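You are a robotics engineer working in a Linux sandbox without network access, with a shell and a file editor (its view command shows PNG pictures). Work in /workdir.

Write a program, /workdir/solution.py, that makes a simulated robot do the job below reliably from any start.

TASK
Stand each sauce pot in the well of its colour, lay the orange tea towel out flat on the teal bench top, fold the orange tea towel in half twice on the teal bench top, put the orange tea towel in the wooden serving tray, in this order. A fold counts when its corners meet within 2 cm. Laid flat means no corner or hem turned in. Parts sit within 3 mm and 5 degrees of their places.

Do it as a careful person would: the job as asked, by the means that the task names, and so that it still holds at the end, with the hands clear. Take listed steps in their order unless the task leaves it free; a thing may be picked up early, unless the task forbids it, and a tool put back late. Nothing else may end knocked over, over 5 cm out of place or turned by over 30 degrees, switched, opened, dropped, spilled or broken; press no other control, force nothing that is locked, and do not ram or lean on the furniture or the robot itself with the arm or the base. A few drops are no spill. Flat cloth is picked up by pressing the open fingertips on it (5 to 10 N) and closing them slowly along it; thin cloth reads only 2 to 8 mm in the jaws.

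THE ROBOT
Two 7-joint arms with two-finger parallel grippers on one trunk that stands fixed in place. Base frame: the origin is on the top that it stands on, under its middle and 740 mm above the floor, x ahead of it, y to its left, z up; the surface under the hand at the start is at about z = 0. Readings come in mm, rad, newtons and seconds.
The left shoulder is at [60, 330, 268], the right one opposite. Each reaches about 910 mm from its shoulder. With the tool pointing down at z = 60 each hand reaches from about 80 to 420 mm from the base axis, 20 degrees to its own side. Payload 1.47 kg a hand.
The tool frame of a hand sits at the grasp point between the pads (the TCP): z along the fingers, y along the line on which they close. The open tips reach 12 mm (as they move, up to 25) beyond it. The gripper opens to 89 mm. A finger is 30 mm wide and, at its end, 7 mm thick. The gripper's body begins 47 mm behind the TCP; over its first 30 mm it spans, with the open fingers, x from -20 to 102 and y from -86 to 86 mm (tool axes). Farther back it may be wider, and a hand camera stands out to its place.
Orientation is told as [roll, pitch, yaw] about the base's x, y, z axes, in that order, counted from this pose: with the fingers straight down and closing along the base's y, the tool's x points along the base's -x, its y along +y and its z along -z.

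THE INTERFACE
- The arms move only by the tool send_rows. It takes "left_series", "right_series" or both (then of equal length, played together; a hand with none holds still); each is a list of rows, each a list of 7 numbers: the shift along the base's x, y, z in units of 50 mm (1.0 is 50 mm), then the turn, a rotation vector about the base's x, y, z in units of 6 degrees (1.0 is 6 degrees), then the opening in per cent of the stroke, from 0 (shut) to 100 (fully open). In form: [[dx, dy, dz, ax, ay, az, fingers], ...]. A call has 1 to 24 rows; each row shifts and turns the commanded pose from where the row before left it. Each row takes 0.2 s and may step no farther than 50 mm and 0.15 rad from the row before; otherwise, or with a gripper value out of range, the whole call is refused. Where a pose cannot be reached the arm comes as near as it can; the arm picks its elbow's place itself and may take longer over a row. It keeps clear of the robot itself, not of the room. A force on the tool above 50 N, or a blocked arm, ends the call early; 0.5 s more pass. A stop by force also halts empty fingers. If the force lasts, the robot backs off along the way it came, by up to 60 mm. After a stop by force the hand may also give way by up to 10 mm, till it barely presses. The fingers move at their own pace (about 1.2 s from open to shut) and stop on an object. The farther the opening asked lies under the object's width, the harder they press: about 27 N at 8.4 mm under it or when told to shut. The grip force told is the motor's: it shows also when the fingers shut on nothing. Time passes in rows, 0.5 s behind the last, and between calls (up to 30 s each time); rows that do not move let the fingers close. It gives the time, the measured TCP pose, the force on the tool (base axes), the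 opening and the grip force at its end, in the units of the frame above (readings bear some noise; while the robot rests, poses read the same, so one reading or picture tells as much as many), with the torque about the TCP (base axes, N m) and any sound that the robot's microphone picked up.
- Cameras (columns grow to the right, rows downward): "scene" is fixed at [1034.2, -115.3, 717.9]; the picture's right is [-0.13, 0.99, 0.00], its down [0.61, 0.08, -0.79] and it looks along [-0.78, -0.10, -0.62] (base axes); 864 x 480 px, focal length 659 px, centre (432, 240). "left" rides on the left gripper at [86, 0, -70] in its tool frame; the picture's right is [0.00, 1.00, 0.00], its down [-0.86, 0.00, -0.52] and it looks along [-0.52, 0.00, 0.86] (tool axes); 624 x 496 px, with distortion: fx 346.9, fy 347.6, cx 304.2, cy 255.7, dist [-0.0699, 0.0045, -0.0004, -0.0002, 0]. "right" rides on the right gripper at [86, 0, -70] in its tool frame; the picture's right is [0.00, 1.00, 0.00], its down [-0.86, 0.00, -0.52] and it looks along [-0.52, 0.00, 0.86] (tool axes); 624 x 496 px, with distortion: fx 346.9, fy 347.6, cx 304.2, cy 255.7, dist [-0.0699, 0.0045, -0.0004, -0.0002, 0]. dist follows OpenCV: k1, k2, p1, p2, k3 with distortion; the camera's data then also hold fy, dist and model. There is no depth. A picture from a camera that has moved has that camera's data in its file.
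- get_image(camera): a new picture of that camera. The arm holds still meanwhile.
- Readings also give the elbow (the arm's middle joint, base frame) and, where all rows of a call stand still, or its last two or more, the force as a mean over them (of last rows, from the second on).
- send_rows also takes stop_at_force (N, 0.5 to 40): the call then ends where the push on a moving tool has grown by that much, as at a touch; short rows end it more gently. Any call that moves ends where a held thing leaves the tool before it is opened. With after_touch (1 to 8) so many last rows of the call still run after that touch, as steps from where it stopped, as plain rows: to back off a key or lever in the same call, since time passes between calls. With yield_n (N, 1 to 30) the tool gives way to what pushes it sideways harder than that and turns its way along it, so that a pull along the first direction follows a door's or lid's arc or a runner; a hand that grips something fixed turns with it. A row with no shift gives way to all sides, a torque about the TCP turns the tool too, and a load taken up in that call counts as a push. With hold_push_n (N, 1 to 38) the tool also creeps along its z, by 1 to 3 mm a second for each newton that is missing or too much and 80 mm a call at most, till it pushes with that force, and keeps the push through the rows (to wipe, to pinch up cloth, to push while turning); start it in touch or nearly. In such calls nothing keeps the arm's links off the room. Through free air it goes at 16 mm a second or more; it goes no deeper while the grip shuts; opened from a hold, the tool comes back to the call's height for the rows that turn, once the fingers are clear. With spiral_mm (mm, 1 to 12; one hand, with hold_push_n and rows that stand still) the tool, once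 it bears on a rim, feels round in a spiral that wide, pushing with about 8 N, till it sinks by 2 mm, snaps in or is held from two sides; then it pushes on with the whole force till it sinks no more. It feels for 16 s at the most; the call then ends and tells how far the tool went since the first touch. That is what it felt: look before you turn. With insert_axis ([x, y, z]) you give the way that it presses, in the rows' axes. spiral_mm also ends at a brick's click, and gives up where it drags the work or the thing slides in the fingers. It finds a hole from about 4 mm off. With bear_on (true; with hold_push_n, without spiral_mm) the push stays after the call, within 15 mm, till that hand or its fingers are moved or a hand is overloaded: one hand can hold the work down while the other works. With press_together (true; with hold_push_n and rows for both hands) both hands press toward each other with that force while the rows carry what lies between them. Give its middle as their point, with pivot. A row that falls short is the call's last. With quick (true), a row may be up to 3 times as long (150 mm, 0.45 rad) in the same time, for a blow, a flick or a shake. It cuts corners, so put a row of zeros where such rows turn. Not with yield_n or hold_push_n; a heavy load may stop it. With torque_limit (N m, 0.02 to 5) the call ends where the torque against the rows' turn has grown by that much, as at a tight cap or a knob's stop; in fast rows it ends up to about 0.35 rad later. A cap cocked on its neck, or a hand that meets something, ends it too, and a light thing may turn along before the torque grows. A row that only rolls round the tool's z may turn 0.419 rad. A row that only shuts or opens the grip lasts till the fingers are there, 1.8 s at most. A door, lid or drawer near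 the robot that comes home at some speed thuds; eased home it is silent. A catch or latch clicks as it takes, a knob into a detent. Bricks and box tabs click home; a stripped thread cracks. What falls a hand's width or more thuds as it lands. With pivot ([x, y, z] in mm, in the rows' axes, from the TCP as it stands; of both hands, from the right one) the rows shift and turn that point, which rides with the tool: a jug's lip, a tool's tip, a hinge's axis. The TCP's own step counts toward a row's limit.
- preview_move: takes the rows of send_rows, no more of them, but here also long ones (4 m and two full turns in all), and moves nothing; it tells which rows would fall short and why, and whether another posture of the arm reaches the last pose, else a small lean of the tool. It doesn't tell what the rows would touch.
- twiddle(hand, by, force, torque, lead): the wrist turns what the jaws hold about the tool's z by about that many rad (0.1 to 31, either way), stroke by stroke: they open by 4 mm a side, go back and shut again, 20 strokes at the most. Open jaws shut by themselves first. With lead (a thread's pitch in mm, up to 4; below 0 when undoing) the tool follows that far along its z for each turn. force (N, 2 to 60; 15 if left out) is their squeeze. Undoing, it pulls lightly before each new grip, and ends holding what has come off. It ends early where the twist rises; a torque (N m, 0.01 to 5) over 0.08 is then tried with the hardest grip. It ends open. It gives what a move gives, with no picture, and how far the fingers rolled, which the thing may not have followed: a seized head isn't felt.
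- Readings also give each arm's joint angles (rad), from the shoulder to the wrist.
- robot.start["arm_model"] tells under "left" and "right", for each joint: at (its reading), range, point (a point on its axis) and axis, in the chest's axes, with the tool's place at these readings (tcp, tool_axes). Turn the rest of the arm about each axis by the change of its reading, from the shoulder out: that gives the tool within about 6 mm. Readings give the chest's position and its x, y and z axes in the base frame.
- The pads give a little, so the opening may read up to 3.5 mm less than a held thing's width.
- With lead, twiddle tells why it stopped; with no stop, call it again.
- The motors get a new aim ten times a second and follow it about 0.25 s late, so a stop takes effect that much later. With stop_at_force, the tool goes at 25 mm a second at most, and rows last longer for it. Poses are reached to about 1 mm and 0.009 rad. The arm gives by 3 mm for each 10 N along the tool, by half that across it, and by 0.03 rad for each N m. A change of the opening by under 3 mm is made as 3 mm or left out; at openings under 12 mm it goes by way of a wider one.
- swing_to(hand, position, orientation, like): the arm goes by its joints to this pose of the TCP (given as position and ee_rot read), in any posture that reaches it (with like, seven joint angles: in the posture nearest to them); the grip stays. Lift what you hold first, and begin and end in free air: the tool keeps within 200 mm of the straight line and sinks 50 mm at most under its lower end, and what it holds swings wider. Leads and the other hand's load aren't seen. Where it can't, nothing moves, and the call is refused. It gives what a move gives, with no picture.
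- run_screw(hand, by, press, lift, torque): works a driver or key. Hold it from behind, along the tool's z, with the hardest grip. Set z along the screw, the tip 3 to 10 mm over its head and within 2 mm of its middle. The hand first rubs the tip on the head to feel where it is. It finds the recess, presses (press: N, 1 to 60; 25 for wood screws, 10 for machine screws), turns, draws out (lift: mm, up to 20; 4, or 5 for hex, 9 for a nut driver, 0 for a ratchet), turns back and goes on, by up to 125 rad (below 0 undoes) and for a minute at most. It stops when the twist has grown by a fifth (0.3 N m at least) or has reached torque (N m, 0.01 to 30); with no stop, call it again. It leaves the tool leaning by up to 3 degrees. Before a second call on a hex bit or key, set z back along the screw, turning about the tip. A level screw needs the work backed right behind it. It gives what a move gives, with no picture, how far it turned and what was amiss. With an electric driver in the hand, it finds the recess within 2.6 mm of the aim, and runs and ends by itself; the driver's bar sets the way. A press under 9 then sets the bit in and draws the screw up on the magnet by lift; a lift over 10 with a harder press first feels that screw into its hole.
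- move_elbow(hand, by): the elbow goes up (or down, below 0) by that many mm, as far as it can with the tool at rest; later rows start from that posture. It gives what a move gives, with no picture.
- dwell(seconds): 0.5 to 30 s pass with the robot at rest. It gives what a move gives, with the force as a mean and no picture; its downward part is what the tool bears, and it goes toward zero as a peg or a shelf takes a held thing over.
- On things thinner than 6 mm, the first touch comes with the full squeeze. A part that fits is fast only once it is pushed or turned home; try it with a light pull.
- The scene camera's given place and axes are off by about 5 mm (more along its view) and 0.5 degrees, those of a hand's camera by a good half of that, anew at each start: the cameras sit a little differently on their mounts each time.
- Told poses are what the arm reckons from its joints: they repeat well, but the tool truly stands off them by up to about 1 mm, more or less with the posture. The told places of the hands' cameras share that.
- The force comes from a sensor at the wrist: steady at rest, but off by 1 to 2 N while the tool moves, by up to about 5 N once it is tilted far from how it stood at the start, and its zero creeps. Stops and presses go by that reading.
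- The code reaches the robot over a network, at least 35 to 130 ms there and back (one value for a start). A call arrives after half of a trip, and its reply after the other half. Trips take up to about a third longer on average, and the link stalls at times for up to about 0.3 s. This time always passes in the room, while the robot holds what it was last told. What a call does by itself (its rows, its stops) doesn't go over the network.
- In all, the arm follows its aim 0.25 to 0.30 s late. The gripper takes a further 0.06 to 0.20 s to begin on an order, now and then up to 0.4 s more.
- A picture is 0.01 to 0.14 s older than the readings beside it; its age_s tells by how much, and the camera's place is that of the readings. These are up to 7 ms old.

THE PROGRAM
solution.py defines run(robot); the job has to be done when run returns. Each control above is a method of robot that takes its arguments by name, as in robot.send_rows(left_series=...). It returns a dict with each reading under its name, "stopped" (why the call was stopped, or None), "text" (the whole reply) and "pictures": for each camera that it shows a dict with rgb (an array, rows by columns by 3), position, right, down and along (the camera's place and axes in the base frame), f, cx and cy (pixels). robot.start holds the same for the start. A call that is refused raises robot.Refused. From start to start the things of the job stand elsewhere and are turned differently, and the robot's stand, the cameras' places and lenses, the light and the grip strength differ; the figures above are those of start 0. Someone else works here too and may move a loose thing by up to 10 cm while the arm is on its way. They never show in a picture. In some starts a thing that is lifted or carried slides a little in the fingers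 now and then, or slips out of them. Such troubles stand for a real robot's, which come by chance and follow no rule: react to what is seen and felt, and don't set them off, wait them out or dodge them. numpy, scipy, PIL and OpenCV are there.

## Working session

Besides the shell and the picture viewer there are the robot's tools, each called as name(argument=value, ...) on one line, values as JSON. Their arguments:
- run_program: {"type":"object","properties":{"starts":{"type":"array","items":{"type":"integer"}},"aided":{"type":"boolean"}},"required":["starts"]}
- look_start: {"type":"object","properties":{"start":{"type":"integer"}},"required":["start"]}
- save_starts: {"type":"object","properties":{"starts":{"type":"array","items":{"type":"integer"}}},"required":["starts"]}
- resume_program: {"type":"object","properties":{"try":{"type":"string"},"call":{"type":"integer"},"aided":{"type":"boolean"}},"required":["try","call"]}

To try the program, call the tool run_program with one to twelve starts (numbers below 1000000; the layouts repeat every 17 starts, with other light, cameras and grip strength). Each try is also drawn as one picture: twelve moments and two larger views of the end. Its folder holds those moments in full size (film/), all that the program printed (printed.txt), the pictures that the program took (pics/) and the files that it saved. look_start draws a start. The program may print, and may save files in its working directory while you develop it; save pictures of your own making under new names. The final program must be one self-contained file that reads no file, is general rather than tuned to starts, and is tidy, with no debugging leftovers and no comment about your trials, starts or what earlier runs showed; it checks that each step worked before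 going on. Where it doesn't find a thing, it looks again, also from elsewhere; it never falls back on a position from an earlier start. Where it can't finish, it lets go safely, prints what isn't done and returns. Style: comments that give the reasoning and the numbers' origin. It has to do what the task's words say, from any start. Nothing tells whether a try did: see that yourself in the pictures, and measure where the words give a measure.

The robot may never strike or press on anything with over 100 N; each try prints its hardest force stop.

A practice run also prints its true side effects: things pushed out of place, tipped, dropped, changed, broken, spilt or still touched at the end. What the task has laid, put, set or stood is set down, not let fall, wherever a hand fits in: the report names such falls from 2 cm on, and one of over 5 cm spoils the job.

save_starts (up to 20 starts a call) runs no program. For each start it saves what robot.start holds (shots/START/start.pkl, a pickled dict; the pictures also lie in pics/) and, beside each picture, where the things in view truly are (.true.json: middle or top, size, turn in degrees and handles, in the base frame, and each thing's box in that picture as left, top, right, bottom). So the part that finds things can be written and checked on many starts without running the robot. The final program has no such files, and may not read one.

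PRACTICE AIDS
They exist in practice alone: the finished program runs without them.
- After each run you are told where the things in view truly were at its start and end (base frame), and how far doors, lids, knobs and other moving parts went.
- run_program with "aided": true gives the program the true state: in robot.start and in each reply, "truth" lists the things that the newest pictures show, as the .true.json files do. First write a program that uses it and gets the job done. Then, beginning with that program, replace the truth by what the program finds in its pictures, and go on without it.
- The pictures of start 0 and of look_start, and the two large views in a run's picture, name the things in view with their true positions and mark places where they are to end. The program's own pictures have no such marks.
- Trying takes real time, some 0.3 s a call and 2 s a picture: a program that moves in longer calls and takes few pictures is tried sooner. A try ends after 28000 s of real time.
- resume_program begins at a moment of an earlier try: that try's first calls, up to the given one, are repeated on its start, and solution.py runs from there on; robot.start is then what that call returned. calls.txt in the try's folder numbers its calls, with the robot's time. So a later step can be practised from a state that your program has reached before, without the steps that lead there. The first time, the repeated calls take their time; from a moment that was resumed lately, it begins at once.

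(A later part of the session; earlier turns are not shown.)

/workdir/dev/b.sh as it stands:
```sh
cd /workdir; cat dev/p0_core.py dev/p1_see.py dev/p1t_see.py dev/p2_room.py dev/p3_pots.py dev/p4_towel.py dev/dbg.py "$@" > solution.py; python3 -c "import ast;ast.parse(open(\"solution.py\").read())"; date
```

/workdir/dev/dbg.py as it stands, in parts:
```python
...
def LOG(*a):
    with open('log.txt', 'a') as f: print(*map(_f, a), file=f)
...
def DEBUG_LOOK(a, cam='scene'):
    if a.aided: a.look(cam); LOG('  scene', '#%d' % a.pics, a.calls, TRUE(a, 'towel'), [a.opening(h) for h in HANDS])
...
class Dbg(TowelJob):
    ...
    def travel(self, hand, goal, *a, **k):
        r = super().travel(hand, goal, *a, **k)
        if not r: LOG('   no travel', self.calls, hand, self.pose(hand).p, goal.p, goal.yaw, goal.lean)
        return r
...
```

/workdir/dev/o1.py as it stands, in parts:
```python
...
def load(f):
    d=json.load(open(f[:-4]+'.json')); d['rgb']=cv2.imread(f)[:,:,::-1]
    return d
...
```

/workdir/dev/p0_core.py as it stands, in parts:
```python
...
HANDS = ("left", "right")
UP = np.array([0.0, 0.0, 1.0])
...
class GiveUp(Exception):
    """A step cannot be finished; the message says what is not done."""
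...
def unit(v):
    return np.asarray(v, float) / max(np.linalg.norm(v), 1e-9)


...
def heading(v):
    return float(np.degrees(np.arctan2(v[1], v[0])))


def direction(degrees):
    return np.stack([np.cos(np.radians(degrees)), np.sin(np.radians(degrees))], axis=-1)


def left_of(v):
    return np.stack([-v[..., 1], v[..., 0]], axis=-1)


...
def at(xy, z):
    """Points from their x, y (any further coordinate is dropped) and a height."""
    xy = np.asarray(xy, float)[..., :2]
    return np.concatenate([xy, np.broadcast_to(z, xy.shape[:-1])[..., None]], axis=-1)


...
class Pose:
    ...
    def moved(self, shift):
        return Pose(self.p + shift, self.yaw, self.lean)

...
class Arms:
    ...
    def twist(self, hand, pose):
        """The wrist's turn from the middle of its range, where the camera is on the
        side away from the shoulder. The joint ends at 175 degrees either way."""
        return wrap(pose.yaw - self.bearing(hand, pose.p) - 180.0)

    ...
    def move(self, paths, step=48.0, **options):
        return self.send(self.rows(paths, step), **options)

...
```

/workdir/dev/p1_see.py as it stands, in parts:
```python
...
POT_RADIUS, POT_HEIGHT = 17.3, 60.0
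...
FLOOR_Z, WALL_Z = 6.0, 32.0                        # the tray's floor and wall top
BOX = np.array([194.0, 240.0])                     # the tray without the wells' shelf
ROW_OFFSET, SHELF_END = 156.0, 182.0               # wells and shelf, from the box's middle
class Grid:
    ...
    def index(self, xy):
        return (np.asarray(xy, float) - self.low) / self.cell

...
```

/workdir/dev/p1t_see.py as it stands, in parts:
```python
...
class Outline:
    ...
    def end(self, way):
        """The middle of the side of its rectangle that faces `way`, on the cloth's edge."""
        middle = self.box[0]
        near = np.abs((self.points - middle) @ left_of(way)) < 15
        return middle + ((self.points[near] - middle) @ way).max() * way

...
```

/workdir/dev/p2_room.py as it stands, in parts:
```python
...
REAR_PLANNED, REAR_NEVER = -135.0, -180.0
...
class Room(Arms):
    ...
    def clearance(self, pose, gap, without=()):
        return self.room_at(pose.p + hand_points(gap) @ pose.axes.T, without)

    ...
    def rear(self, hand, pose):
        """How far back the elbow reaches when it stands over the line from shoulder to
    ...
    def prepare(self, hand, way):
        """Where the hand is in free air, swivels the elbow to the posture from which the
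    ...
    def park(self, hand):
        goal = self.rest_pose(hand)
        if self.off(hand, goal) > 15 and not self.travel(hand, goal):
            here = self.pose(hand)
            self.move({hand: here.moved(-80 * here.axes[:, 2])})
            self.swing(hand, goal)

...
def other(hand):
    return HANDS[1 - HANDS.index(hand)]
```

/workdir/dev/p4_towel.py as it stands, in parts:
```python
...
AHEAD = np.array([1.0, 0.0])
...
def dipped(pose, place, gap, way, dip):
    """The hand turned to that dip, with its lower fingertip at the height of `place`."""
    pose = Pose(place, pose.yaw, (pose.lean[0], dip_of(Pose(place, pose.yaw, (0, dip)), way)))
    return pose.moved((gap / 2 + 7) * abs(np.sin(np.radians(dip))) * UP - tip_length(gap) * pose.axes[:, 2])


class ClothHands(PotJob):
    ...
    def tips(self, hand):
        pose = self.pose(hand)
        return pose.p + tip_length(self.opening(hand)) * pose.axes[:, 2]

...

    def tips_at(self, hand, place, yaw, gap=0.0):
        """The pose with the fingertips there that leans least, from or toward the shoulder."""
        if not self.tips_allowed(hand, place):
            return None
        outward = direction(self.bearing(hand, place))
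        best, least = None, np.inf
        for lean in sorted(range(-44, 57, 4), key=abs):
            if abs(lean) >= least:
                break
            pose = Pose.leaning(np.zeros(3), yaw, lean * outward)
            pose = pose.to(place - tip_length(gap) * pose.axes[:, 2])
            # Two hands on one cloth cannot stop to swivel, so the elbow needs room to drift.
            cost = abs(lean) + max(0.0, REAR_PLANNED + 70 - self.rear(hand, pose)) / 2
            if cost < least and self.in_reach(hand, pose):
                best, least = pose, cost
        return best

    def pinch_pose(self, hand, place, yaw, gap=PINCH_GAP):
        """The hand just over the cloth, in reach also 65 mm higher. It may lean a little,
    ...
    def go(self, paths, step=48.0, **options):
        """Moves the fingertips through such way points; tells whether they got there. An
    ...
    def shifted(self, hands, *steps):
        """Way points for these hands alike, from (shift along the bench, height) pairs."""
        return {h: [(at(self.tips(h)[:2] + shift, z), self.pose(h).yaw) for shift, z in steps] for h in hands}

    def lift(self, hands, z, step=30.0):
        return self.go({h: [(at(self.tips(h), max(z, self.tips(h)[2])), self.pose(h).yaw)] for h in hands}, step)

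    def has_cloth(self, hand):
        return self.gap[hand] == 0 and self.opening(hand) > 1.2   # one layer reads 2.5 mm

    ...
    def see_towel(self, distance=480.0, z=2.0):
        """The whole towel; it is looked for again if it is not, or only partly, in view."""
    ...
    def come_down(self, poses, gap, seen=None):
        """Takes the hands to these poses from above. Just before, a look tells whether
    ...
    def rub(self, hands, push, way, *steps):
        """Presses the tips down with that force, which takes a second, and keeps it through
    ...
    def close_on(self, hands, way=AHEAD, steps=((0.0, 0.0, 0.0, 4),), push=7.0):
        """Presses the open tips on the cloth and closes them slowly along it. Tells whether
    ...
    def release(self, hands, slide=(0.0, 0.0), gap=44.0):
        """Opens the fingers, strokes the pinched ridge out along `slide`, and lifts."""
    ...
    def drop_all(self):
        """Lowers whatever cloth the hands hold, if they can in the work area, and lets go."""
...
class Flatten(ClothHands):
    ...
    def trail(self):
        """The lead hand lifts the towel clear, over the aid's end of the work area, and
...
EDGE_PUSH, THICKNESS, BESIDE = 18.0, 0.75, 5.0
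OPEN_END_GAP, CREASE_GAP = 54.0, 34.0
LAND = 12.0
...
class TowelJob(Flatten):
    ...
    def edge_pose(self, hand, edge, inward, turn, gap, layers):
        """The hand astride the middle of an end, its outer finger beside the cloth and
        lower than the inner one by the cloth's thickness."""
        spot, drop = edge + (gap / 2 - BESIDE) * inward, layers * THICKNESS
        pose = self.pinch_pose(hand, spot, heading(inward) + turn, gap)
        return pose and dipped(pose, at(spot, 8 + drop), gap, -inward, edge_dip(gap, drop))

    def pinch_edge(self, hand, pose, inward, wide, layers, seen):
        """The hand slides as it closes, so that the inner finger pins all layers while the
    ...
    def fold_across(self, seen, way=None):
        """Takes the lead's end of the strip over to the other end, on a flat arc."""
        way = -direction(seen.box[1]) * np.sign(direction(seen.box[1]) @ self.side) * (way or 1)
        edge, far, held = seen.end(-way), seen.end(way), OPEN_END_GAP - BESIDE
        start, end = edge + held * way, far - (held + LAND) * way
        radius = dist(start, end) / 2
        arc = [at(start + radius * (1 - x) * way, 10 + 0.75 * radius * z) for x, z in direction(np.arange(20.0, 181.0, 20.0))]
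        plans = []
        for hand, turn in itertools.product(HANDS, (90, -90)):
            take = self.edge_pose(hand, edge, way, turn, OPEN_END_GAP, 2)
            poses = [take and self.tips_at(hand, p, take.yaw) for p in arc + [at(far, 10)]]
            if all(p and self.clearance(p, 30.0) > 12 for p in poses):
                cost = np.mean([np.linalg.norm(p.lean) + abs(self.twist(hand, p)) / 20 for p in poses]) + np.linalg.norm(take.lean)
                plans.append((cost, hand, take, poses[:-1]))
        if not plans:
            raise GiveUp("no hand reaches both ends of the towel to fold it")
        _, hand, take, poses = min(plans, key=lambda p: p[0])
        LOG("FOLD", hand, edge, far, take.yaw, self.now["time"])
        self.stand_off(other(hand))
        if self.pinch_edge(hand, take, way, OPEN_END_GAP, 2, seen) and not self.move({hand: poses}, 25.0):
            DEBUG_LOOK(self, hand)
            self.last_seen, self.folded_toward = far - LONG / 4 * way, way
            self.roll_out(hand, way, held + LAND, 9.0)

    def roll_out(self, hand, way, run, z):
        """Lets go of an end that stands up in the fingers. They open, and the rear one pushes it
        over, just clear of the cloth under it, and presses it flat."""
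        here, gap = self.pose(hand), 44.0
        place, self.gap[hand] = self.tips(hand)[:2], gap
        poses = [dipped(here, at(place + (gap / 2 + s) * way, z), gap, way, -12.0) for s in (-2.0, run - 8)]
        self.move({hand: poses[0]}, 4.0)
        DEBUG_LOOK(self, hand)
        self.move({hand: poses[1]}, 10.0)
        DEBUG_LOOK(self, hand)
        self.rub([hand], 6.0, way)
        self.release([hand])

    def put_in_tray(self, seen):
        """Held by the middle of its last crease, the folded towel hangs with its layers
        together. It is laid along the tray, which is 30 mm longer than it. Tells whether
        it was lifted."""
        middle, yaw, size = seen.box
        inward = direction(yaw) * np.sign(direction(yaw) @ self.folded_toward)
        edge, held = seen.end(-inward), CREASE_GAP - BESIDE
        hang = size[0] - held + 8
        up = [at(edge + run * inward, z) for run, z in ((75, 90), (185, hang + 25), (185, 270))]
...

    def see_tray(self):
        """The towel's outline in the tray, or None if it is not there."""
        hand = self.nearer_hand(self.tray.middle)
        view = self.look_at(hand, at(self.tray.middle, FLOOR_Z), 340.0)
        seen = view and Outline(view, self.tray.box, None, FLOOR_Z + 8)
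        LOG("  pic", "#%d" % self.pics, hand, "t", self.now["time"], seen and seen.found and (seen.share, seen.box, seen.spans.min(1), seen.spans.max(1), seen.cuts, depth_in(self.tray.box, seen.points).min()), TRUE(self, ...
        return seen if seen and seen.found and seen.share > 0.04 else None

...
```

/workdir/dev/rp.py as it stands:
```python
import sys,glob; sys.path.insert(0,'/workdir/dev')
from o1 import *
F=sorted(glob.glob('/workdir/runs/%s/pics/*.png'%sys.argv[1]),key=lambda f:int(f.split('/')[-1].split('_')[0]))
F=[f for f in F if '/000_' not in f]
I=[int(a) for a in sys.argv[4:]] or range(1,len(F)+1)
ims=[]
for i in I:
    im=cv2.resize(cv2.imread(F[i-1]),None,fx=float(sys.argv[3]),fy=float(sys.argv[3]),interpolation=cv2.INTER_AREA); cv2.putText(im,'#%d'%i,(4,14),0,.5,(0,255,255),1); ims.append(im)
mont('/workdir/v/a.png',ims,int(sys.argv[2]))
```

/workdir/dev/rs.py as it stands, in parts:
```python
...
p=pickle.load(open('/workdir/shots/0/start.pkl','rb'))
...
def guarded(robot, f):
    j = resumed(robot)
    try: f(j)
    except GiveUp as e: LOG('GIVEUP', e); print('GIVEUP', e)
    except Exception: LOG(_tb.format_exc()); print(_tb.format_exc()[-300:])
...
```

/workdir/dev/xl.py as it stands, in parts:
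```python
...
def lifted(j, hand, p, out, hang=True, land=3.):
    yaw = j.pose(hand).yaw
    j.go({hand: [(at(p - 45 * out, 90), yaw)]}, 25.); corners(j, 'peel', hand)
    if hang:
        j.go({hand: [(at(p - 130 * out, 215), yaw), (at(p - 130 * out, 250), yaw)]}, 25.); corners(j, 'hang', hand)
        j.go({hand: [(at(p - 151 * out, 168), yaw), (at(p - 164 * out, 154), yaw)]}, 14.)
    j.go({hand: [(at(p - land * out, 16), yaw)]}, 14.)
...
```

View /workdir/v/lay.png

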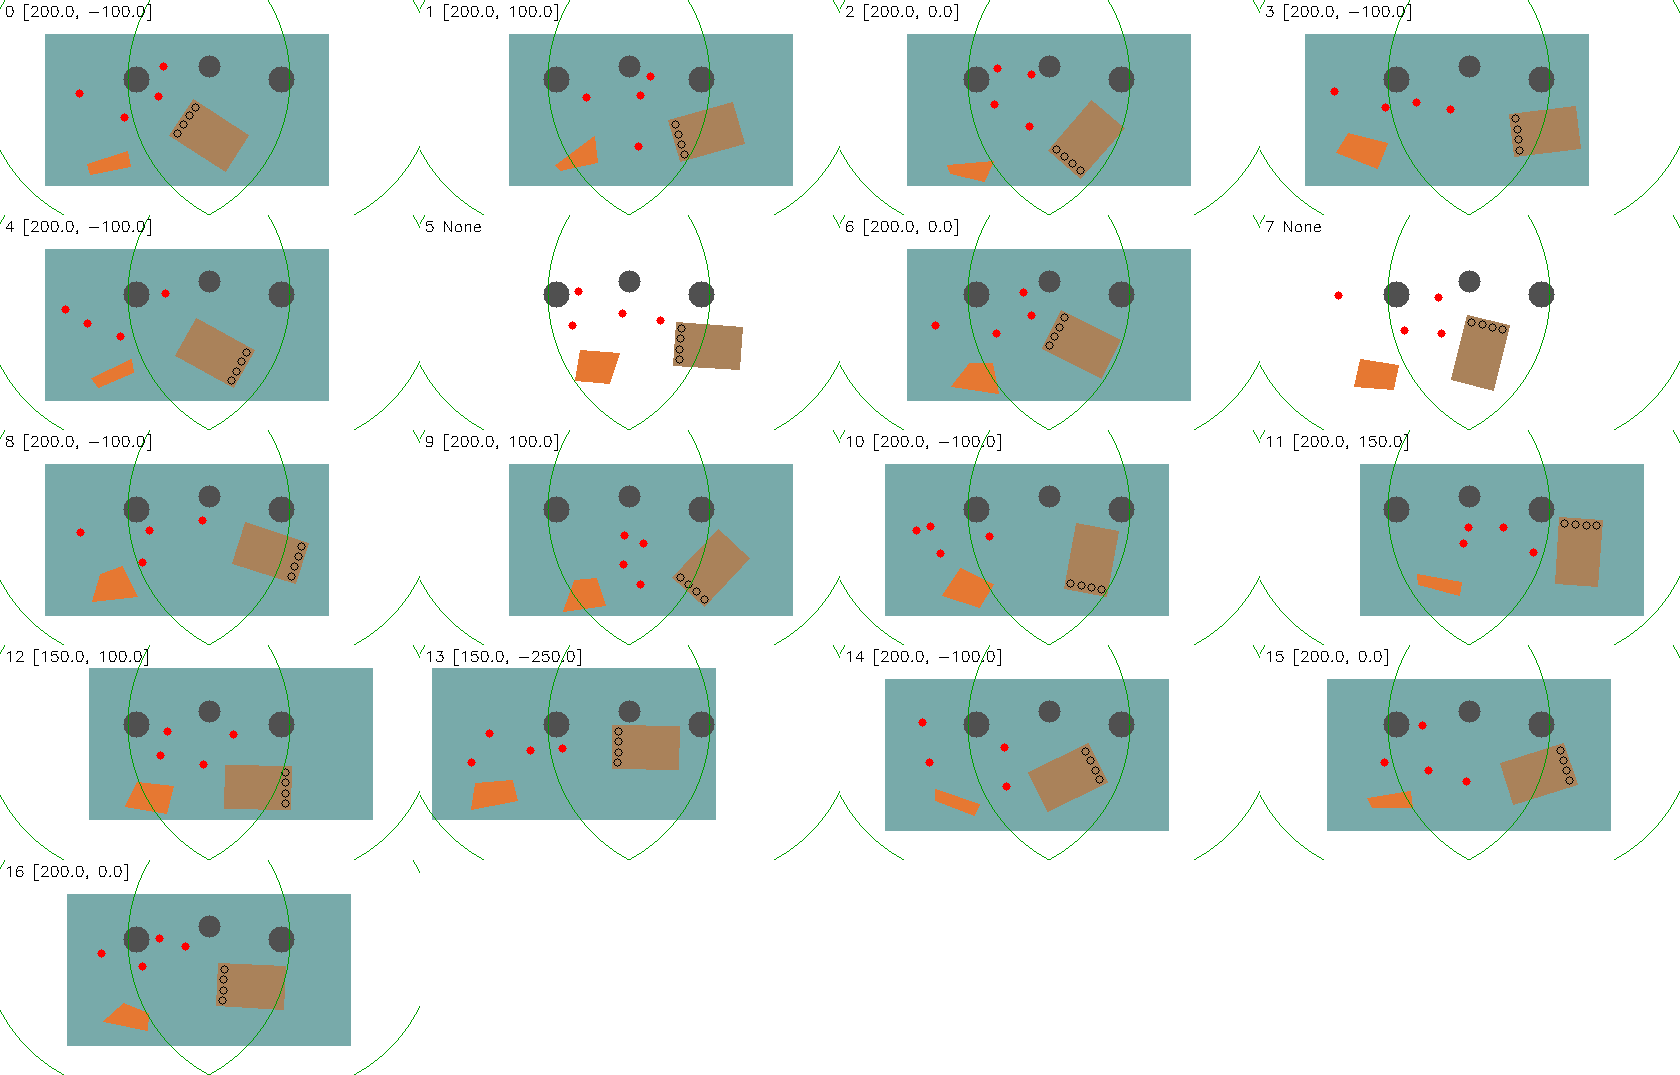

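```bash
cd /workdir; python3 - <<'E'
s=open('dev/p4_towel.py').read()
s=s.replace('''    def tips_at(self, hand, place, yaw, gap=0.0):
        """The pose with the fingertips there that leans least, from or toward the shoulder."""''','''    def tips_at(self, hand, place, yaw, gap=0.0, drift=70.0):
        """The pose with the fingertips there that leans least, from or toward the shoulder.
        Two hands on one cloth cannot stop to swivel, so an elbow needs room to `drift`."""''')
s=s.replace('''            # Two hands on one cloth cannot stop to swivel, so the elbow needs room to drift.
            cost = abs(lean) + max(0.0, REAR_PLANNED + 70 - self.rear(hand, pose)) / 2''','''            cost = abs(lean) + max(0.0, REAR_PLANNED + drift - self.rear(hand, pose)) / 2''')
a=s.index('    def put_in_tray('); b=s.index('    def see_tray(')
s=s[:a]+'''    def put_in_tray(self, seen, flips=(0, 180)):
        """Held by the middle of its last crease, the folded towel hangs with its layers
        fanned out. It is drawn in low over an end of the tray, which combs them together
        and makes them trail. Tells whether it was lifted."""
        middle, yaw, size = seen.box
        inward = direction(yaw) * np.sign(direction(yaw) @ self.folded_toward)
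        edge, held = seen.end(-inward), CREASE_GAP - BESIDE
        hang = size[0] - held + 4
        up = [at(edge + run * inward, z) for run, z in ((0, 50), (0, hang + 30))]
        plans = []
        for hand, sign, turn, flip in itertools.product(HANDS, (-1, 1), (90, -90), flips):
            way = sign * direction(self.tray.yaw)
            take, yaw = self.edge_pose(hand, edge, inward, turn, CREASE_GAP, 3), heading(-way) + turn + flip
            outside = 35 + (BOX[1] / 2 if sign > 0 else ROW_OFFSET + POT_RADIUS)
            down = [at(self.tray.middle + run * way, z) for run, z in
                    ((-outside, hang + 25), (-outside + 50, hang - 30), (-35, 85), (30, 48), (74, FLOOR_Z + 11))]
            poses = [take and self.tips_at(hand, p, y, drift=10.0) for path, y in ((up, take and take.yaw), (down, yaw)) for p in path]
            if all(poses) and self.clearance(poses[-1].moved(25 * UP), CREASE_GAP) > 0:
                leans = [np.linalg.norm(p.lean) for p in [take] + poses]
                swing = abs(self.twist(hand, poses[2]) - self.twist(hand, take))
                plans.append((leans[0] + 2 * np.mean(leans) + swing / 20, hand, take, poses))
        if not plans:
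            raise GiveUp("no hand reaches both the towel and the tray")
        _, hand, take, poses = min(plans, key=lambda p: p[0])
        LOG("TRAY", hand, edge, take.yaw, [(p.p, p.yaw, p.lean) for p in poses[2::4]], _, self.now["time"])
        self.park(other(hand))
        if not self.pinch_edge(hand, take, inward, CREASE_GAP, 3, seen):
            return False
        if not self.move({hand: poses[:2]}, 25.0) and self.has_cloth(hand):
            DEBUG_LOOK(self)
            self.load[hand] = np.array(list(itertools.product((-70, 0, 70), (0,), (60, 130, hang + 25))), float)
            over = self.travel(hand, poses[2], 25.0)
            self.load[hand] = np.zeros((0, 3))
            DEBUG_LOOK(self)
            self.prepare(hand, poses[3:])
            if over and not self.move({hand: poses[3:5]}, 14.0):
                DEBUG_LOOK(self)
                self.move({hand: poses[5:]}, 14.0)
                DEBUG_LOOK(self, hand)
                self.release([hand])
        return True

'''+s[b:]
open('dev/p4_towel.py','w').write(s)
E
cat dev/xm.py > dev/x1.py; cat >> dev/x1.py <<'F'
def exp(j):
    j.last_seen = np.array([351., -341.]); j.folded_toward = np.array([0, -1.])
    j.put_in_tray(j.see_towel(330., 8.), FLIPS); j.drop_all(); j.see_tray()
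FLIPS = (0,)
def run(robot): guarded(robot, exp)
F
grep -n " 55[2-5]\.[0-9] s" runs/048_start35/calls.txt; head -3 runs/048_start35/calls.txt; cp runs/033_start35/log.txt /tmp/l; grep -E "^(survey|mount)" runs/033_start35/log.txt >> runs/048_start35/log.txt; python3 dev/rs.py dev/x1.py 048_start35:554
```

```text
347:347 552.0 s send_rows
348:348 552.1 s preview_move
349:349 553.6 s send_rows
350:350 553.8 s get_image
351:351 554.9 s preview_move
1 4.0 s swing_to
2 7.8 s swing_to
3 9.9 s send_rows
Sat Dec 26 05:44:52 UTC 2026
048_start35 ['350', '553.8', 's', 'get_image']
```

```bash
cd /workdir; cat dev/xm.py > dev/x1.py; cat >> dev/x1.py <<'F'
def exp(j):
    j.last_seen = j.middle
    j.fold_across(j.see_towel(460., 5.), -1)
    j.put_in_tray(j.see_towel(330., 8.), FLIPS); j.drop_all(); j.see_tray()
FLIPS = (0,)
def run(robot): guarded(robot, exp)
F
python3 dev/rs.py dev/x1.py 033_start35:510
```

```text
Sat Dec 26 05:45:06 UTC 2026
033_start35 ['320', '510.1', 's', 'get_image']
```

resume_program(try="033_start35", call=320, aided=true)

```text
start 35: the program ran to its end; ended at 608 s after 64 calls; force stops 0; side effects: none; picture: runs/049_start35/film.png
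truly, at the start (base frame, mm): wooden serving tray middle [299.0, 352.0, 16.0], turned -164.0 degrees; chilli sauce pot middle [142.0, -191.0, 30.0], turned -109.0 degrees; garlic sauce pot middle [49.0, 97.0, 30.0], turned -7.0 degrees; mint sauce pot middle [134.0, 53.0, 30.0], turned 180.0 degrees; mango sauce pot middle [367.0, 42.0, 30.0], turned 150.0 degrees; orange tea towel middle [406.0, -228.0, 25.0], its own corners [[474.0, -292.0, 16.0], [384.0, -271.0, 1.0], [428.0, -193.0, 27.0], [475.0, -288.0, 44.0]], 19% lying open; teal bench top top [200.0, 100.0, 0.0], turned 90.0 degrees; serving tray top [290.0, 381.0, 6.0], turned -164.0 degrees
truly, at the end (base frame, mm): wooden serving tray middle [298.0, 354.0, 16.0], turned -164.0 degrees; chilli sauce pot middle [402.0, 254.0, 36.0], turned 38.0 degrees; garlic sauce pot middle [357.0, 240.0, 36.0], turned -23.0 degrees; mint sauce pot middle [311.0, 227.0, 36.0], turned -129.0 degrees; mango sauce pot middle [263.0, 213.0, 36.0], turned -161.0 degrees; orange tea towel middle [300.0, 398.0, 11.0], its own corners [[392.0, 345.0, 27.0], [383.0, 318.0, 7.0], [381.0, 318.0, 9.0], [393.0, 348.0, 25.0]], 27% lying open; teal bench top top [200.0, 100.0, 0.0], turned 90.0 degrees; serving tray top [289.0, 384.0, 6.0], turned -164.0 degrees
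```

```bash
cd /workdir; cat runs/049_start35/log.txt | cut -c1-260; python3 dev/rp.py 049_start35 3 0.7 7 9 10 11 12 13
```

```text
area 1 [365,-248] 19.6 0.109
  pic #1 right t 510 (0.503 ([353,-247] 90.2 [402,150]) [396,141] [402,143] [1.83,4.12,1.16,3.51] 1) {15 [[414,-46,1],[415,-441,1],[419,-447,2],[418,-56,1]] 0.5}
FOLD right [352,-48] [354,-447] -180 510
  balance 56/1.50:-0.13(17) 51/1.55:-0.12(17) 46/1.59:-0.16(18) 40/1.65:-0.07(19) 35/1.67:-0.00(17) 28/1.67:-0.09(17) 25/1.70:0.03(18) 19/1.69:-0.29(17) 15/1.79:0.40(18)
  pinch ((right [357,-91,1] 180 7.6)) 539
   OFF 17 right [353,-95,31] [357,-89,40] 180 [-0.92,4.98]
  scene #3 19 {34 [[402,-360,9],[416,-434,1],[418,-439,2],[410,-367,22]] 0.27} (39.7 6.5)
  scene #4 21 {22 [[411,-425,21],[416,-434,1],[419,-440,2],[414,-425,22]] 0.27} (39.7 43.5)
  scene #5 23 {25 [[411,-441,18],[417,-436,1],[420,-442,3],[416,-430,20]] 0.27} (39.7 43.5)
  pic #6 right t 552 (0.251 ([354,-343] 90 [201,150]) [198,138] [201,148] [3.7,6.6,1.0,1.4] 1) {24 [[411,-441,19],[418,-437,1],[421,-442,3],[416,-430,22]] 0.27}
TRAY left [354,-243] -180 (([351,189,225] -163 [0.0,0.0]) ([268,459,41] -163 [0.0,0.0])) 5.95 552
  balance 36/2.25:0.69(18) 36/2.01:0.61(18) 36/1.79:0.43(18) 36/1.64:0.45(18) 36/1.49:0.50(18) 36/1.31:0.51(19) 36/1.13:0.44(18) 36/0.98:0.43(19) 31/0.83:0.15(17) 26/0.78:0.03(18) 19/0.77:-0.45(17) 16/0.93:-0.50(18)
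  pinch ((left [357,-278,3] 180 7.3)) 585
   OFF 49 left [354,-275,30] [357,-277,42] 180 [-0.57,2.52]
  scene #8 51 {232 [[434,-295,62],[417,-238,27],[421,-244,25],[432,-267,61]] 0.07} (4.1 88.8)
  scene #9 54 {232 [[441,151,62],[412,210,26],[419,199,24],[437,183,62]] 0.07} (4.1 88.8)
   swivel left 1.76 0.415 0.943
  scene #10 57 {117 [[394,337,20],[392,276,52],[390,277,56],[401,314,44]] 0.15} (4.1 88.8)
  scene #11 59 {56 [[394,341,27],[384,313,7],[382,314,9],[394,344,24]] 0.24} (4.9 88.8)
  pic #12 left t 608 (0.214 ([300,396] 109 [199,139]) [176,127] [196,132] [12.3,9.0,6.8,2.7] 14.2) {37 [[392,345,27],[383,318,7],[381,318,9],[393,348,25]] 0.27}
```

View /workdir/v/a.png

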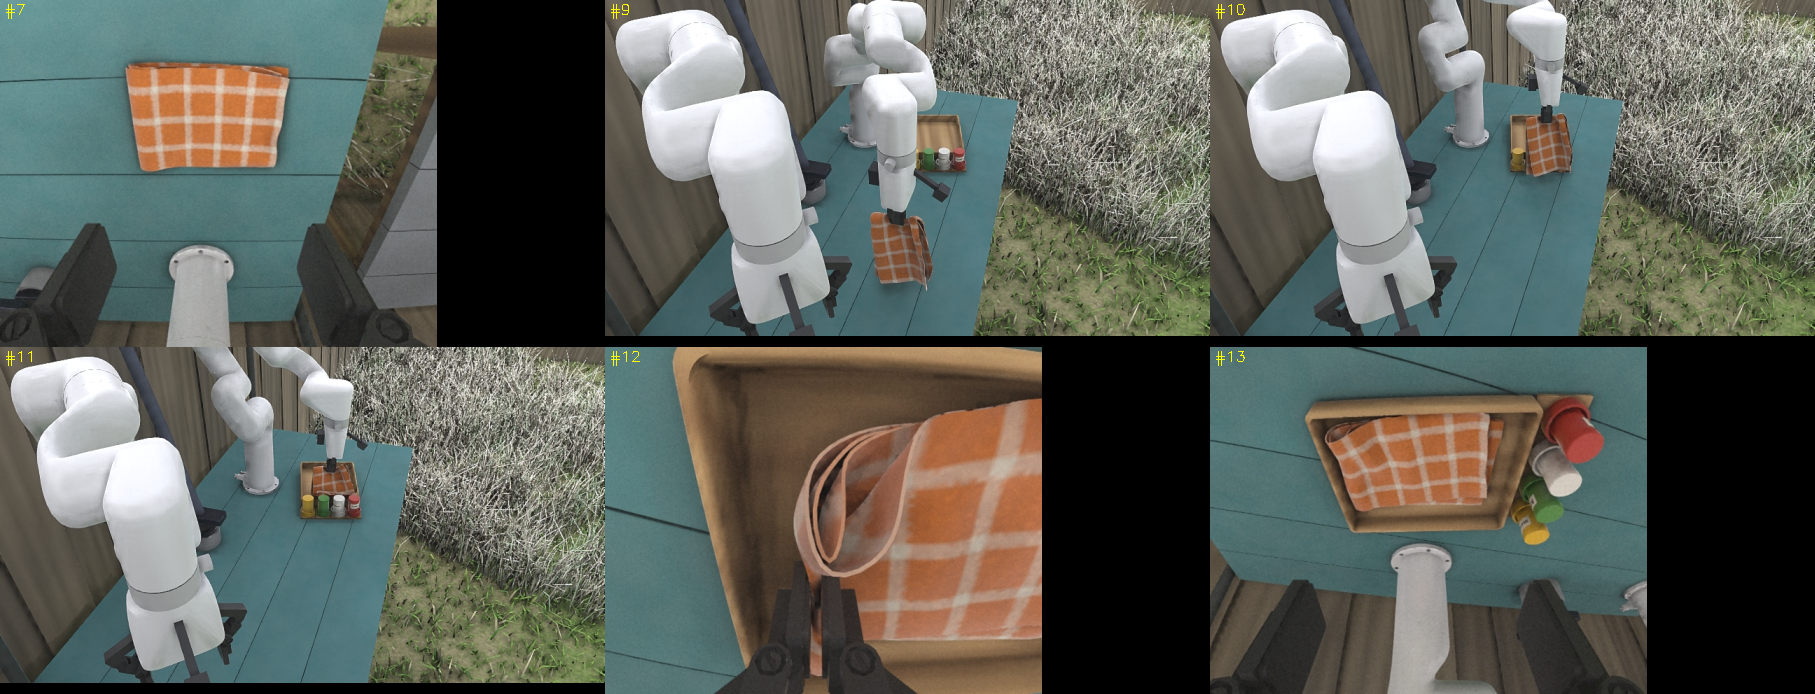

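```bash
cd /workdir; python3 - <<'E'
s=open('dev/p4_towel.py').read()
s=s.replace("OPEN_END_GAP, CREASE_GAP = 54.0, 34.0","OPEN_END_GAP, CREASE_GAP = 54.0, 66.0")
s=s.replace('''((-outside, hang + 25), (-outside + 50, hang - 30), (-35, 85), (30, 48), (74, FLOOR_Z + 11))]''','''((-outside, hang + 25), (-outside + 50, hang - 20), (hang - 200, 90), (hang - 140, 48), (hang - 100, FLOOR_Z + 11))]''')
s=s.replace('''                DEBUG_LOOK(self, hand)
                self.release([hand])
        return True
''','''                DEBUG_LOOK(self, hand)
                self.open_forward(hand, unit((poses[-1].p - poses[-2].p)[:2]), 50.0, FLOOR_Z + 10)
                DEBUG_LOOK(self, hand)
                self.release([hand])
        return True
''')
a=s.index('    def roll_out('); b=s.index('    def put_in_tray(')
s=s[:a]+'''    def open_forward(self, hand, way, gap, z):
        """Lets go of an end that is curled up in the fingers: the rear one stays where it
        is, and the end unrolls behind the other."""
        place, self.gap[hand] = self.tips(hand)[:2] + (gap / 2 - 2) * way, gap
        self.move({hand: dipped(self.pose(hand), at(place, z), gap, way, -8.0)}, 4.0)

    def press_flat(self, hand, spot, yaw, gap, z):
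        """Presses a kink flat between the fingers; one alone would only rock it."""
        self.gap[hand] = gap
        pose = self.pinch_pose(hand, spot, yaw, gap)
        if pose and not self.move({hand: [pose.moved(30 * UP), pose.moved((z - 6) * UP)]}, 20.0):
            self.rub([hand], 8.0, AHEAD)
            DEBUG_LOOK(self, hand)
            self.lift([hand], 42.0)

'''+s[b:]
s=s.replace('''            self.roll_out(hand, way, held + LAND, 9.0)
''','''            self.open_forward(hand, way, 60.0, 9.0)
            DEBUG_LOOK(self, hand)
            self.go(self.shifted([hand], (0.0, 9), (25 * way, 12), (25 * way, 45)), 12.0)
            DEBUG_LOOK(self, hand)
            for lane in (0, 52):
                self.press_flat(hand, far - 32 * way + lane * left_of(way) * np.sign(left_of(way) @ AHEAD), take.yaw, 36.0, 6.0)
                DEBUG_LOOK(self, hand)
''')
open('dev/p4_towel.py','w').write(s)
E
python3 dev/rs.py dev/x1.py 033_start35:510
```

```text
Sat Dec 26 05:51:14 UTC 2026
033_start35 ['320', '510.1', 's', 'get_image']
```

resume_program(try="033_start35", call=320, aided=true)

```text
start 35: the program ran to its end; ended at 623 s after 77 calls; force stops 0; side effects: none; picture: runs/050_start35/film.png
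truly, at the start (base frame, mm): wooden serving tray middle [299.0, 352.0, 16.0], turned -164.0 degrees; chilli sauce pot middle [142.0, -191.0, 30.0], turned -109.0 degrees; garlic sauce pot middle [49.0, 97.0, 30.0], turned -7.0 degrees; mint sauce pot middle [134.0, 53.0, 30.0], turned 180.0 degrees; mango sauce pot middle [367.0, 42.0, 30.0], turned 150.0 degrees; orange tea towel middle [406.0, -228.0, 25.0], its own corners [[474.0, -292.0, 16.0], [384.0, -271.0, 1.0], [428.0, -193.0, 27.0], [475.0, -288.0, 44.0]], 19% lying open; teal bench top top [200.0, 100.0, 0.0], turned 90.0 degrees; serving tray top [290.0, 381.0, 6.0], turned -164.0 degrees
truly, at the end (base frame, mm): wooden serving tray middle [299.0, 351.0, 16.0], turned -164.0 degrees; chilli sauce pot middle [403.0, 251.0, 36.0], turned 38.0 degrees; garlic sauce pot middle [358.0, 238.0, 36.0], turned -22.0 degrees; mint sauce pot middle [311.0, 225.0, 36.0], turned -129.0 degrees; mango sauce pot middle [264.0, 211.0, 36.0], turned -161.0 degrees; orange tea towel middle [299.0, 358.0, 15.0], its own corners [[389.0, 332.0, 10.0], [377.0, 287.0, 36.0], [367.0, 272.0, 59.0], [338.0, 298.0, 44.0]], 28% lying open; teal bench top top [200.0, 100.0, 0.0], turned 90.0 degrees; serving tray top [290.0, 381.0, 6.0], turned -164.0 degrees
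```

```bash
cd /workdir; cat runs/050_start35/log.txt | cut -c1-230; python3 dev/rp.py 050_start35 4 0.6 4 5 6 7 8 9 10 11 13 16 17 18
```

```text
area 1 [365,-248] 19.6 0.109
  pic #1 right t 510 (0.503 ([353,-247] 90.2 [402,150]) [396,141] [402,143] [1.48,3.48,1.5,3.44] 1) {15 [[414,-46,1],[415,-441,1],[419,-447,2],[418,-56,1]] 0.5}
FOLD right [352,-48] [354,-447] -180 510
  balance 56/1.50:-0.29(17) 51/1.60:-0.11(17) 46/1.64:-0.18(19) 41/1.70:0.04(18) 35/1.69:0.14(15) 30/1.64:-0.32(16) 25/1.75:0.15(18) 20/1.70:-0.33(20) 16/1.81:0.07(16)
  pinch ((right [357,-91,1] 180 8.1)) 538
   OFF 17 right [352,-95,31] [356,-89,40] 180 [-0.7,5.4]
  scene #3 19 {28 [[405,-360,8],[416,-432,1],[419,-437,2],[410,-366,17]] 0.27} (39.7 7.3)
  scene #4 21 {23 [[412,-424,22],[417,-433,1],[420,-438,3],[415,-424,22]] 0.27} (39.7 59.7)
  scene #5 23 {23 [[412,-424,22],[417,-433,1],[420,-438,3],[415,-424,22]] 0.27} (39.7 59.7)
  scene #6 26 {22 [[412,-425,21],[418,-433,1],[422,-438,3],[415,-424,22]] 0.27} (39.7 35.9)
  scene #7 28 {22 [[413,-424,21],[418,-433,1],[421,-438,3],[416,-424,22]] 0.27} (39.7 35.6)
  scene #8 31 {22 [[417,-424,18],[419,-433,1],[422,-438,2],[421,-425,19]] 0.27} (39.7 35.9)
  scene #9 33 {22 [[414,-425,20],[419,-433,1],[422,-438,3],[418,-425,21]] 0.27} (39.7 35.6)
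  pic #10 right t 560 (0.25 ([356,-338] 90.6 [203,147]) [197,139] [203,145] [2.6,6.9,1.0,5.6] 1) {22 [[414,-425,20],[419,-433,1],[422,-438,3],[418,-425,21]] 0.27}
TRAY left [355,-237] -179 (([351,189,195] -163 [0.0,0.0]) ([277,432,41] -163 [0.0,0.0])) 4.27 560
  balance 69/2.25:0.80(18) 69/1.97:0.85(18) 70/1.67:0.74(18) 70/1.41:0.67(18) 70/1.18:0.66(18) 70/0.95:0.63(18) 70/0.73:0.65(18) 70/0.50:0.58(19) 65/0.29:0.66(18) 59/0.06:0.63(18) 54/0.00:0.80(19) 49/0.00:0.76(16) 44/0.00:0.85(17)
  pinch ((left [360,-304,3] 181 11.6)) 602
   OFF 62 left [357,-302,28] [360,-304,42] 181 [-0.4,0.17]
  scene #12 64 {202 [[415,-259,39],[406,-265,1],[409,-272,2],[392,-264,20]] 0.09} (10.8 88.8)
  scene #13 67 {203 [[417,171,41],[403,167,1],[399,141,1],[383,155,18]] 0.1} (11.1 88.8)
  scene #14 69 {120 [[416,252,72],[399,225,19],[394,203,3],[376,184,53]] 0.22} (11.1 88.8)
  scene #15 71 {59 [[389,332,10],[378,287,36],[368,271,59],[338,298,44]] 0.25} (11.1 88.8)
  scene #16 73 {59 [[389,332,10],[377,287,36],[367,272,59],[338,297,44]] 0.28} (50 88.8)
  pic #17 left t 623 (0.202 ([299,365] 111 [195,151]) [104,92] [191,144] [18.4,4.5,31.3,0.5] 0.789) {59 [[389,332,10],[377,287,36],[367,272,59],[338,298,44]] 0.28}
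```

View /workdir/v/a.png

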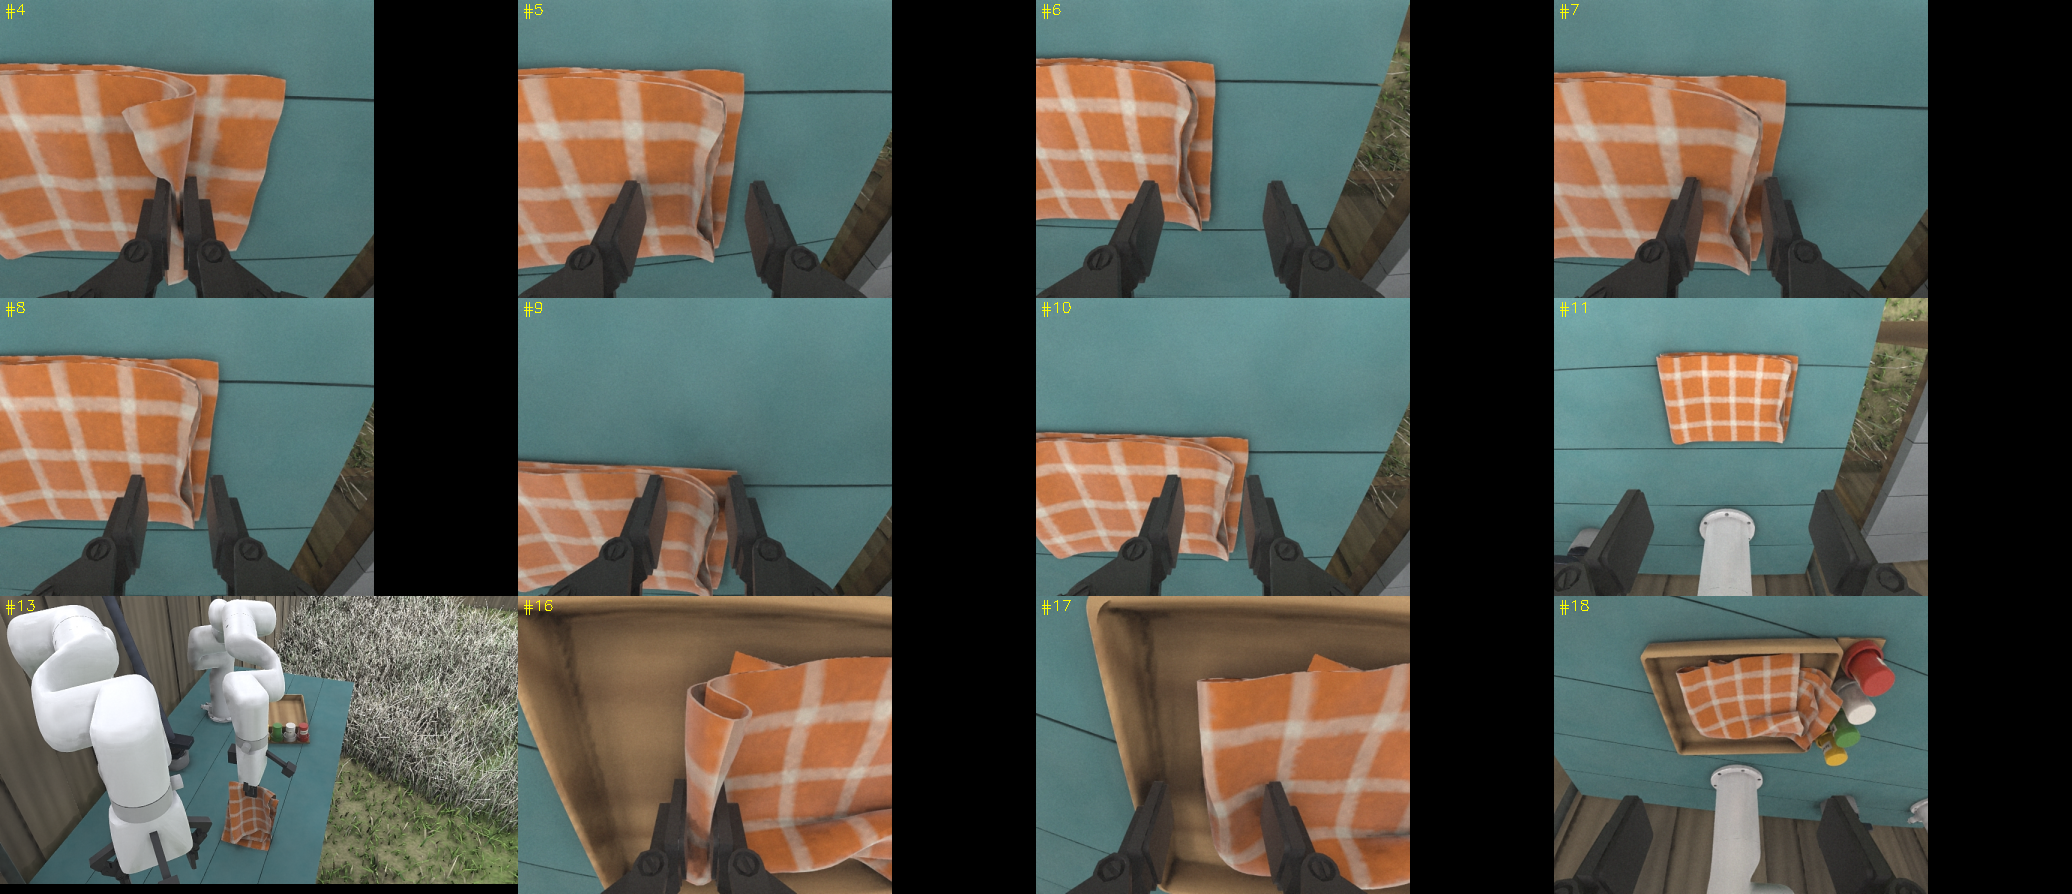

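```bash
cd /workdir; python3 - <<'E'
s=open('dev/p4_towel.py').read()
a=s.index('    def put_in_tray('); b=s.index('    def see_tray(')
open('dev/old_tray1.txt','w').write(s[a:b])
s=s[:a]+'''    def put_in_tray(self, seen, gap=40.0, push=16.0, inset=18.0):
        """A pinch that closes along the last crease takes all layers, as they are nested there,
        and shifts none. Held so, the towel hangs with its layers fanned out. It is drawn in low
        over an end of the tray, which combs them together and makes them trail. Tells whether
        it was lifted."""
        middle, yaw, size = seen.box
        inward = direction(yaw) * np.sign(direction(yaw) @ self.folded_toward)
        spot = seen.end(-inward) + inset * inward
        hang = size[0] - inset
        up = [at(spot - run * inward, z) for run, z in ((0, 50), (20, hang + 20))]
        plans = []
        for hand, sign, turn in itertools.product(HANDS, (-1, 1), (0, 180)):
            way = sign * direction(self.tray.yaw)
            take, yaw = self.pinch_pose(hand, spot, heading(inward) + turn, gap), heading(-way) + turn
            outside = 35 + (BOX[1] / 2 if sign > 0 else ROW_OFFSET + POT_RADIUS)
            down = [at(self.tray.middle + run * way, z) for run, z in
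                    ((-outside, hang + 20), (-outside + 50, hang - 30), (hang - 210, 90), (hang - 145, 48), (hang - 100, FLOOR_Z + 8))]
            poses = [take and self.tips_at(hand, p, y, drift=10.0) for path, y in ((up, take and take.yaw), (down, yaw)) for p in path]
            if all(poses) and self.clearance(poses[-1].moved(25 * UP), gap) > 0:
                leans = [np.linalg.norm(p.lean) for p in [take] + poses]
                swing = abs(self.twist(hand, poses[2]) - self.twist(hand, take))
                plans.append((leans[0] + 2 * np.mean(leans) + swing / 20 + turn / 30, hand, take, poses))
        if not plans:
            raise GiveUp("no hand reaches both the towel and the tray")
        _, hand, take, poses = min(plans, key=lambda p: p[0])
        LOG("TRAY", hand, spot, take.yaw, [(p.p, p.yaw, p.lean) for p in poses[2::4]], _, self.now["time"])
        self.park(other(hand))
        if not (self.come_down({hand: take.moved(6 * UP)}, gap, seen) and self.close_on([hand], steps=[(0.0, 0.0, 0.0, 12)], push=push)):
            return False
        DEBUG_LOOK(self, hand)
        if not self.move({hand: poses[:2]}, 25.0) and self.has_cloth(hand):
            DEBUG_LOOK(self)
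            self.load[hand] = np.array(list(itertools.product((0,), (-70, 0, 70), (60, 130, hang + 25))), float)
            over = self.travel(hand, poses[2], 25.0)
            self.load[hand] = np.zeros((0, 3))
            DEBUG_LOOK(self)
            self.prepare(hand, poses[3:])
            if over and not self.move({hand: poses[3:5]}, 14.0):
                DEBUG_LOOK(self)
                self.move({hand: poses[5:]}, 14.0)
                DEBUG_LOOK(self, hand)
                self.release([hand])
        return True

'''+s[b:]
a=s.index('            self.open_forward(hand, way, 60.0, 9.0)'); b=s.index('    def open_forward(')
s=s[:a]+'''            self.open_forward(hand, way, 60.0, 9.0)
            self.go(self.shifted([hand], (0.0, 9), (25 * way, 12), (25 * way, 45)), 12.0)
            DEBUG_LOOK(self, hand)
            for lane in (0, 52):
                self.iron(hand, far + lane * left_of(way) * np.sign(left_of(way) @ AHEAD), way, take.yaw)
                DEBUG_LOOK(self, hand)

    def iron(self, hand, end, way, yaw):
        gap = self.gap[hand] = 24.0
        poses = [self.pinch_pose(hand, end - run * way, yaw, gap) for run in (64, 64, 24)]
        self.move({hand: [p.moved(z * UP) for p, z in zip(poses, (30, 0, 0))]}, 14.0)
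        self.rub([hand], 8.0, AHEAD)
        DEBUG_LOOK(self, hand)
        self.lift([hand], 42.0)

'''+s[b:]
open('dev/p4_towel.py','w').write(s)
E
sed -i 's/, FLIPS); j.drop/); j.drop/' dev/x1.py; python3 dev/rs.py dev/x1.py 033_start35:510
```

```text
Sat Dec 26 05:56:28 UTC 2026
033_start35 ['320', '510.1', 's', 'get_image']
```

resume_program(try="033_start35", call=320, aided=true)

```text
start 35: the program ran to its end; ended at 606 s after 61 calls; force stops 0; side effects: none; picture: runs/051_start35/film.png
truly, at the start (base frame, mm): wooden serving tray middle [299.0, 352.0, 16.0], turned -164.0 degrees; chilli sauce pot middle [142.0, -191.0, 30.0], turned -109.0 degrees; garlic sauce pot middle [49.0, 97.0, 30.0], turned -7.0 degrees; mint sauce pot middle [134.0, 53.0, 30.0], turned 180.0 degrees; mango sauce pot middle [367.0, 42.0, 30.0], turned 150.0 degrees; orange tea towel middle [406.0, -228.0, 25.0], its own corners [[474.0, -292.0, 16.0], [384.0, -271.0, 1.0], [428.0, -193.0, 27.0], [475.0, -288.0, 44.0]], 19% lying open; teal bench top top [200.0, 100.0, 0.0], turned 90.0 degrees; serving tray top [290.0, 381.0, 6.0], turned -164.0 degrees
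truly, at the end (base frame, mm): wooden serving tray middle [299.0, 351.0, 16.0], turned -164.0 degrees; chilli sauce pot middle [403.0, 251.0, 36.0], turned 38.0 degrees; garlic sauce pot middle [357.0, 238.0, 36.0], turned -24.0 degrees; mint sauce pot middle [311.0, 224.0, 36.0], turned -129.0 degrees; mango sauce pot middle [264.0, 211.0, 36.0], turned -161.0 degrees; orange tea towel middle [289.0, 354.0, 22.0], its own corners [[340.0, 325.0, 11.0], [367.0, 293.0, 7.0], [295.0, 217.0, 40.0], [280.0, 238.0, 41.0]], 25% lying open; teal bench top top [200.0, 100.0, 0.0], turned 90.0 degrees; serving tray top [290.0, 381.0, 6.0], turned -164.0 degrees
```

```bash
cd /workdir; grep -v balance runs/051_start35/log.txt | cut -c1-230; python3 dev/rp.py 051_start35 4 0.6 5 6 7 8 9 10 12 13 14 15 16 17
```

```text
area 1 [365,-248] 19.6 0.109
  pic #1 right t 510 (0.503 ([353,-247] 90.2 [402,150]) [396,141] [402,143] [1.59,3.71,1.29,3.41] 1) {15 [[414,-46,1],[415,-441,1],[419,-447,2],[418,-56,1]] 0.5}
FOLD right [352,-48] [354,-447] -180 510
  pinch ((right [358,-91,1] 181 7.6)) 541
   OFF 19 right [354,-95,32] [358,-89,40] 181 [-0.8,5.6]
  scene #3 21 {46 [[399,-357,9],[415,-432,1],[418,-438,2],[397,-361,19]] 0.27} (39.7 6.5)
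  scene #4 24 {25 [[411,-421,25],[416,-433,1],[419,-438,2],[410,-422,23]] 0.27} (39.7 59.7)
  scene #5 27 {25 [[412,-444,17],[418,-435,1],[421,-441,3],[416,-430,21]] 0.27} (39.7 24)
  scene #6 29 {25 [[410,-444,15],[418,-435,1],[421,-441,3],[416,-428,22]] 0.27} (39.7 23.5)
  scene #7 32 {25 [[413,-446,2],[418,-435,1],[421,-441,2],[425,-435,3]] 0.27} (39.7 24)
  scene #8 34 {25 [[411,-444,15],[419,-435,1],[422,-441,3],[419,-431,21]] 0.27} (39.7 23.5)
  pic #9 right t 564 (0.253 ([353,-345] 89.2 [204,151]) [200,138] [204,150] [7.5,5.3,3.1,1.6] 1) {25 [[411,-444,15],[419,-435,1],[422,-441,3],[419,-431,21]] 0.27}
TRAY left [354,-262] -90.8 (([351,189,231] -73 [0.0,0.0]) ([265,471,38] -73 [0.0,0.0])) 2 564
  pinch ((left [359,-267,5] 269 8.4)) 582
   OFF 45 left [355,-262,29] [359,-267,43] 269 [0.97,0.92]
  scene #11 46 {33 [[416,-427,18],[416,-434,1],[419,-439,3],[418,-430,19]] 0.24} (2.4 88.8)
  scene #12 48 {218 [[378,-267,66],[397,-196,2],[388,-285,1],[394,-284,13]] 0.12} (2.4 88.8)
  scene #13 51 {220 [[383,180,67],[396,219,2],[339,61,1],[380,95,1]] 0.16} (2.4 88.8)
   swivel left 4.5 0.364 0.672
  scene #14 54 {106 [[370,218,74],[390,209,36],[262,118,1],[299,151,22]] 0.23} (2.4 88.8)
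  scene #15 56 {67 [[339,326,11],[367,293,7],[295,217,40],[278,239,43]] 0.24} (2.4 88.8)
  pic #16 left t 606 (0.207 ([293,365] 85.1 [215,160]) [126,79] [212,155] [7,28,56,226] 0.819) {65 [[340,325,11],[367,293,7],[295,217,40],[280,238,41]] 0.25}
```

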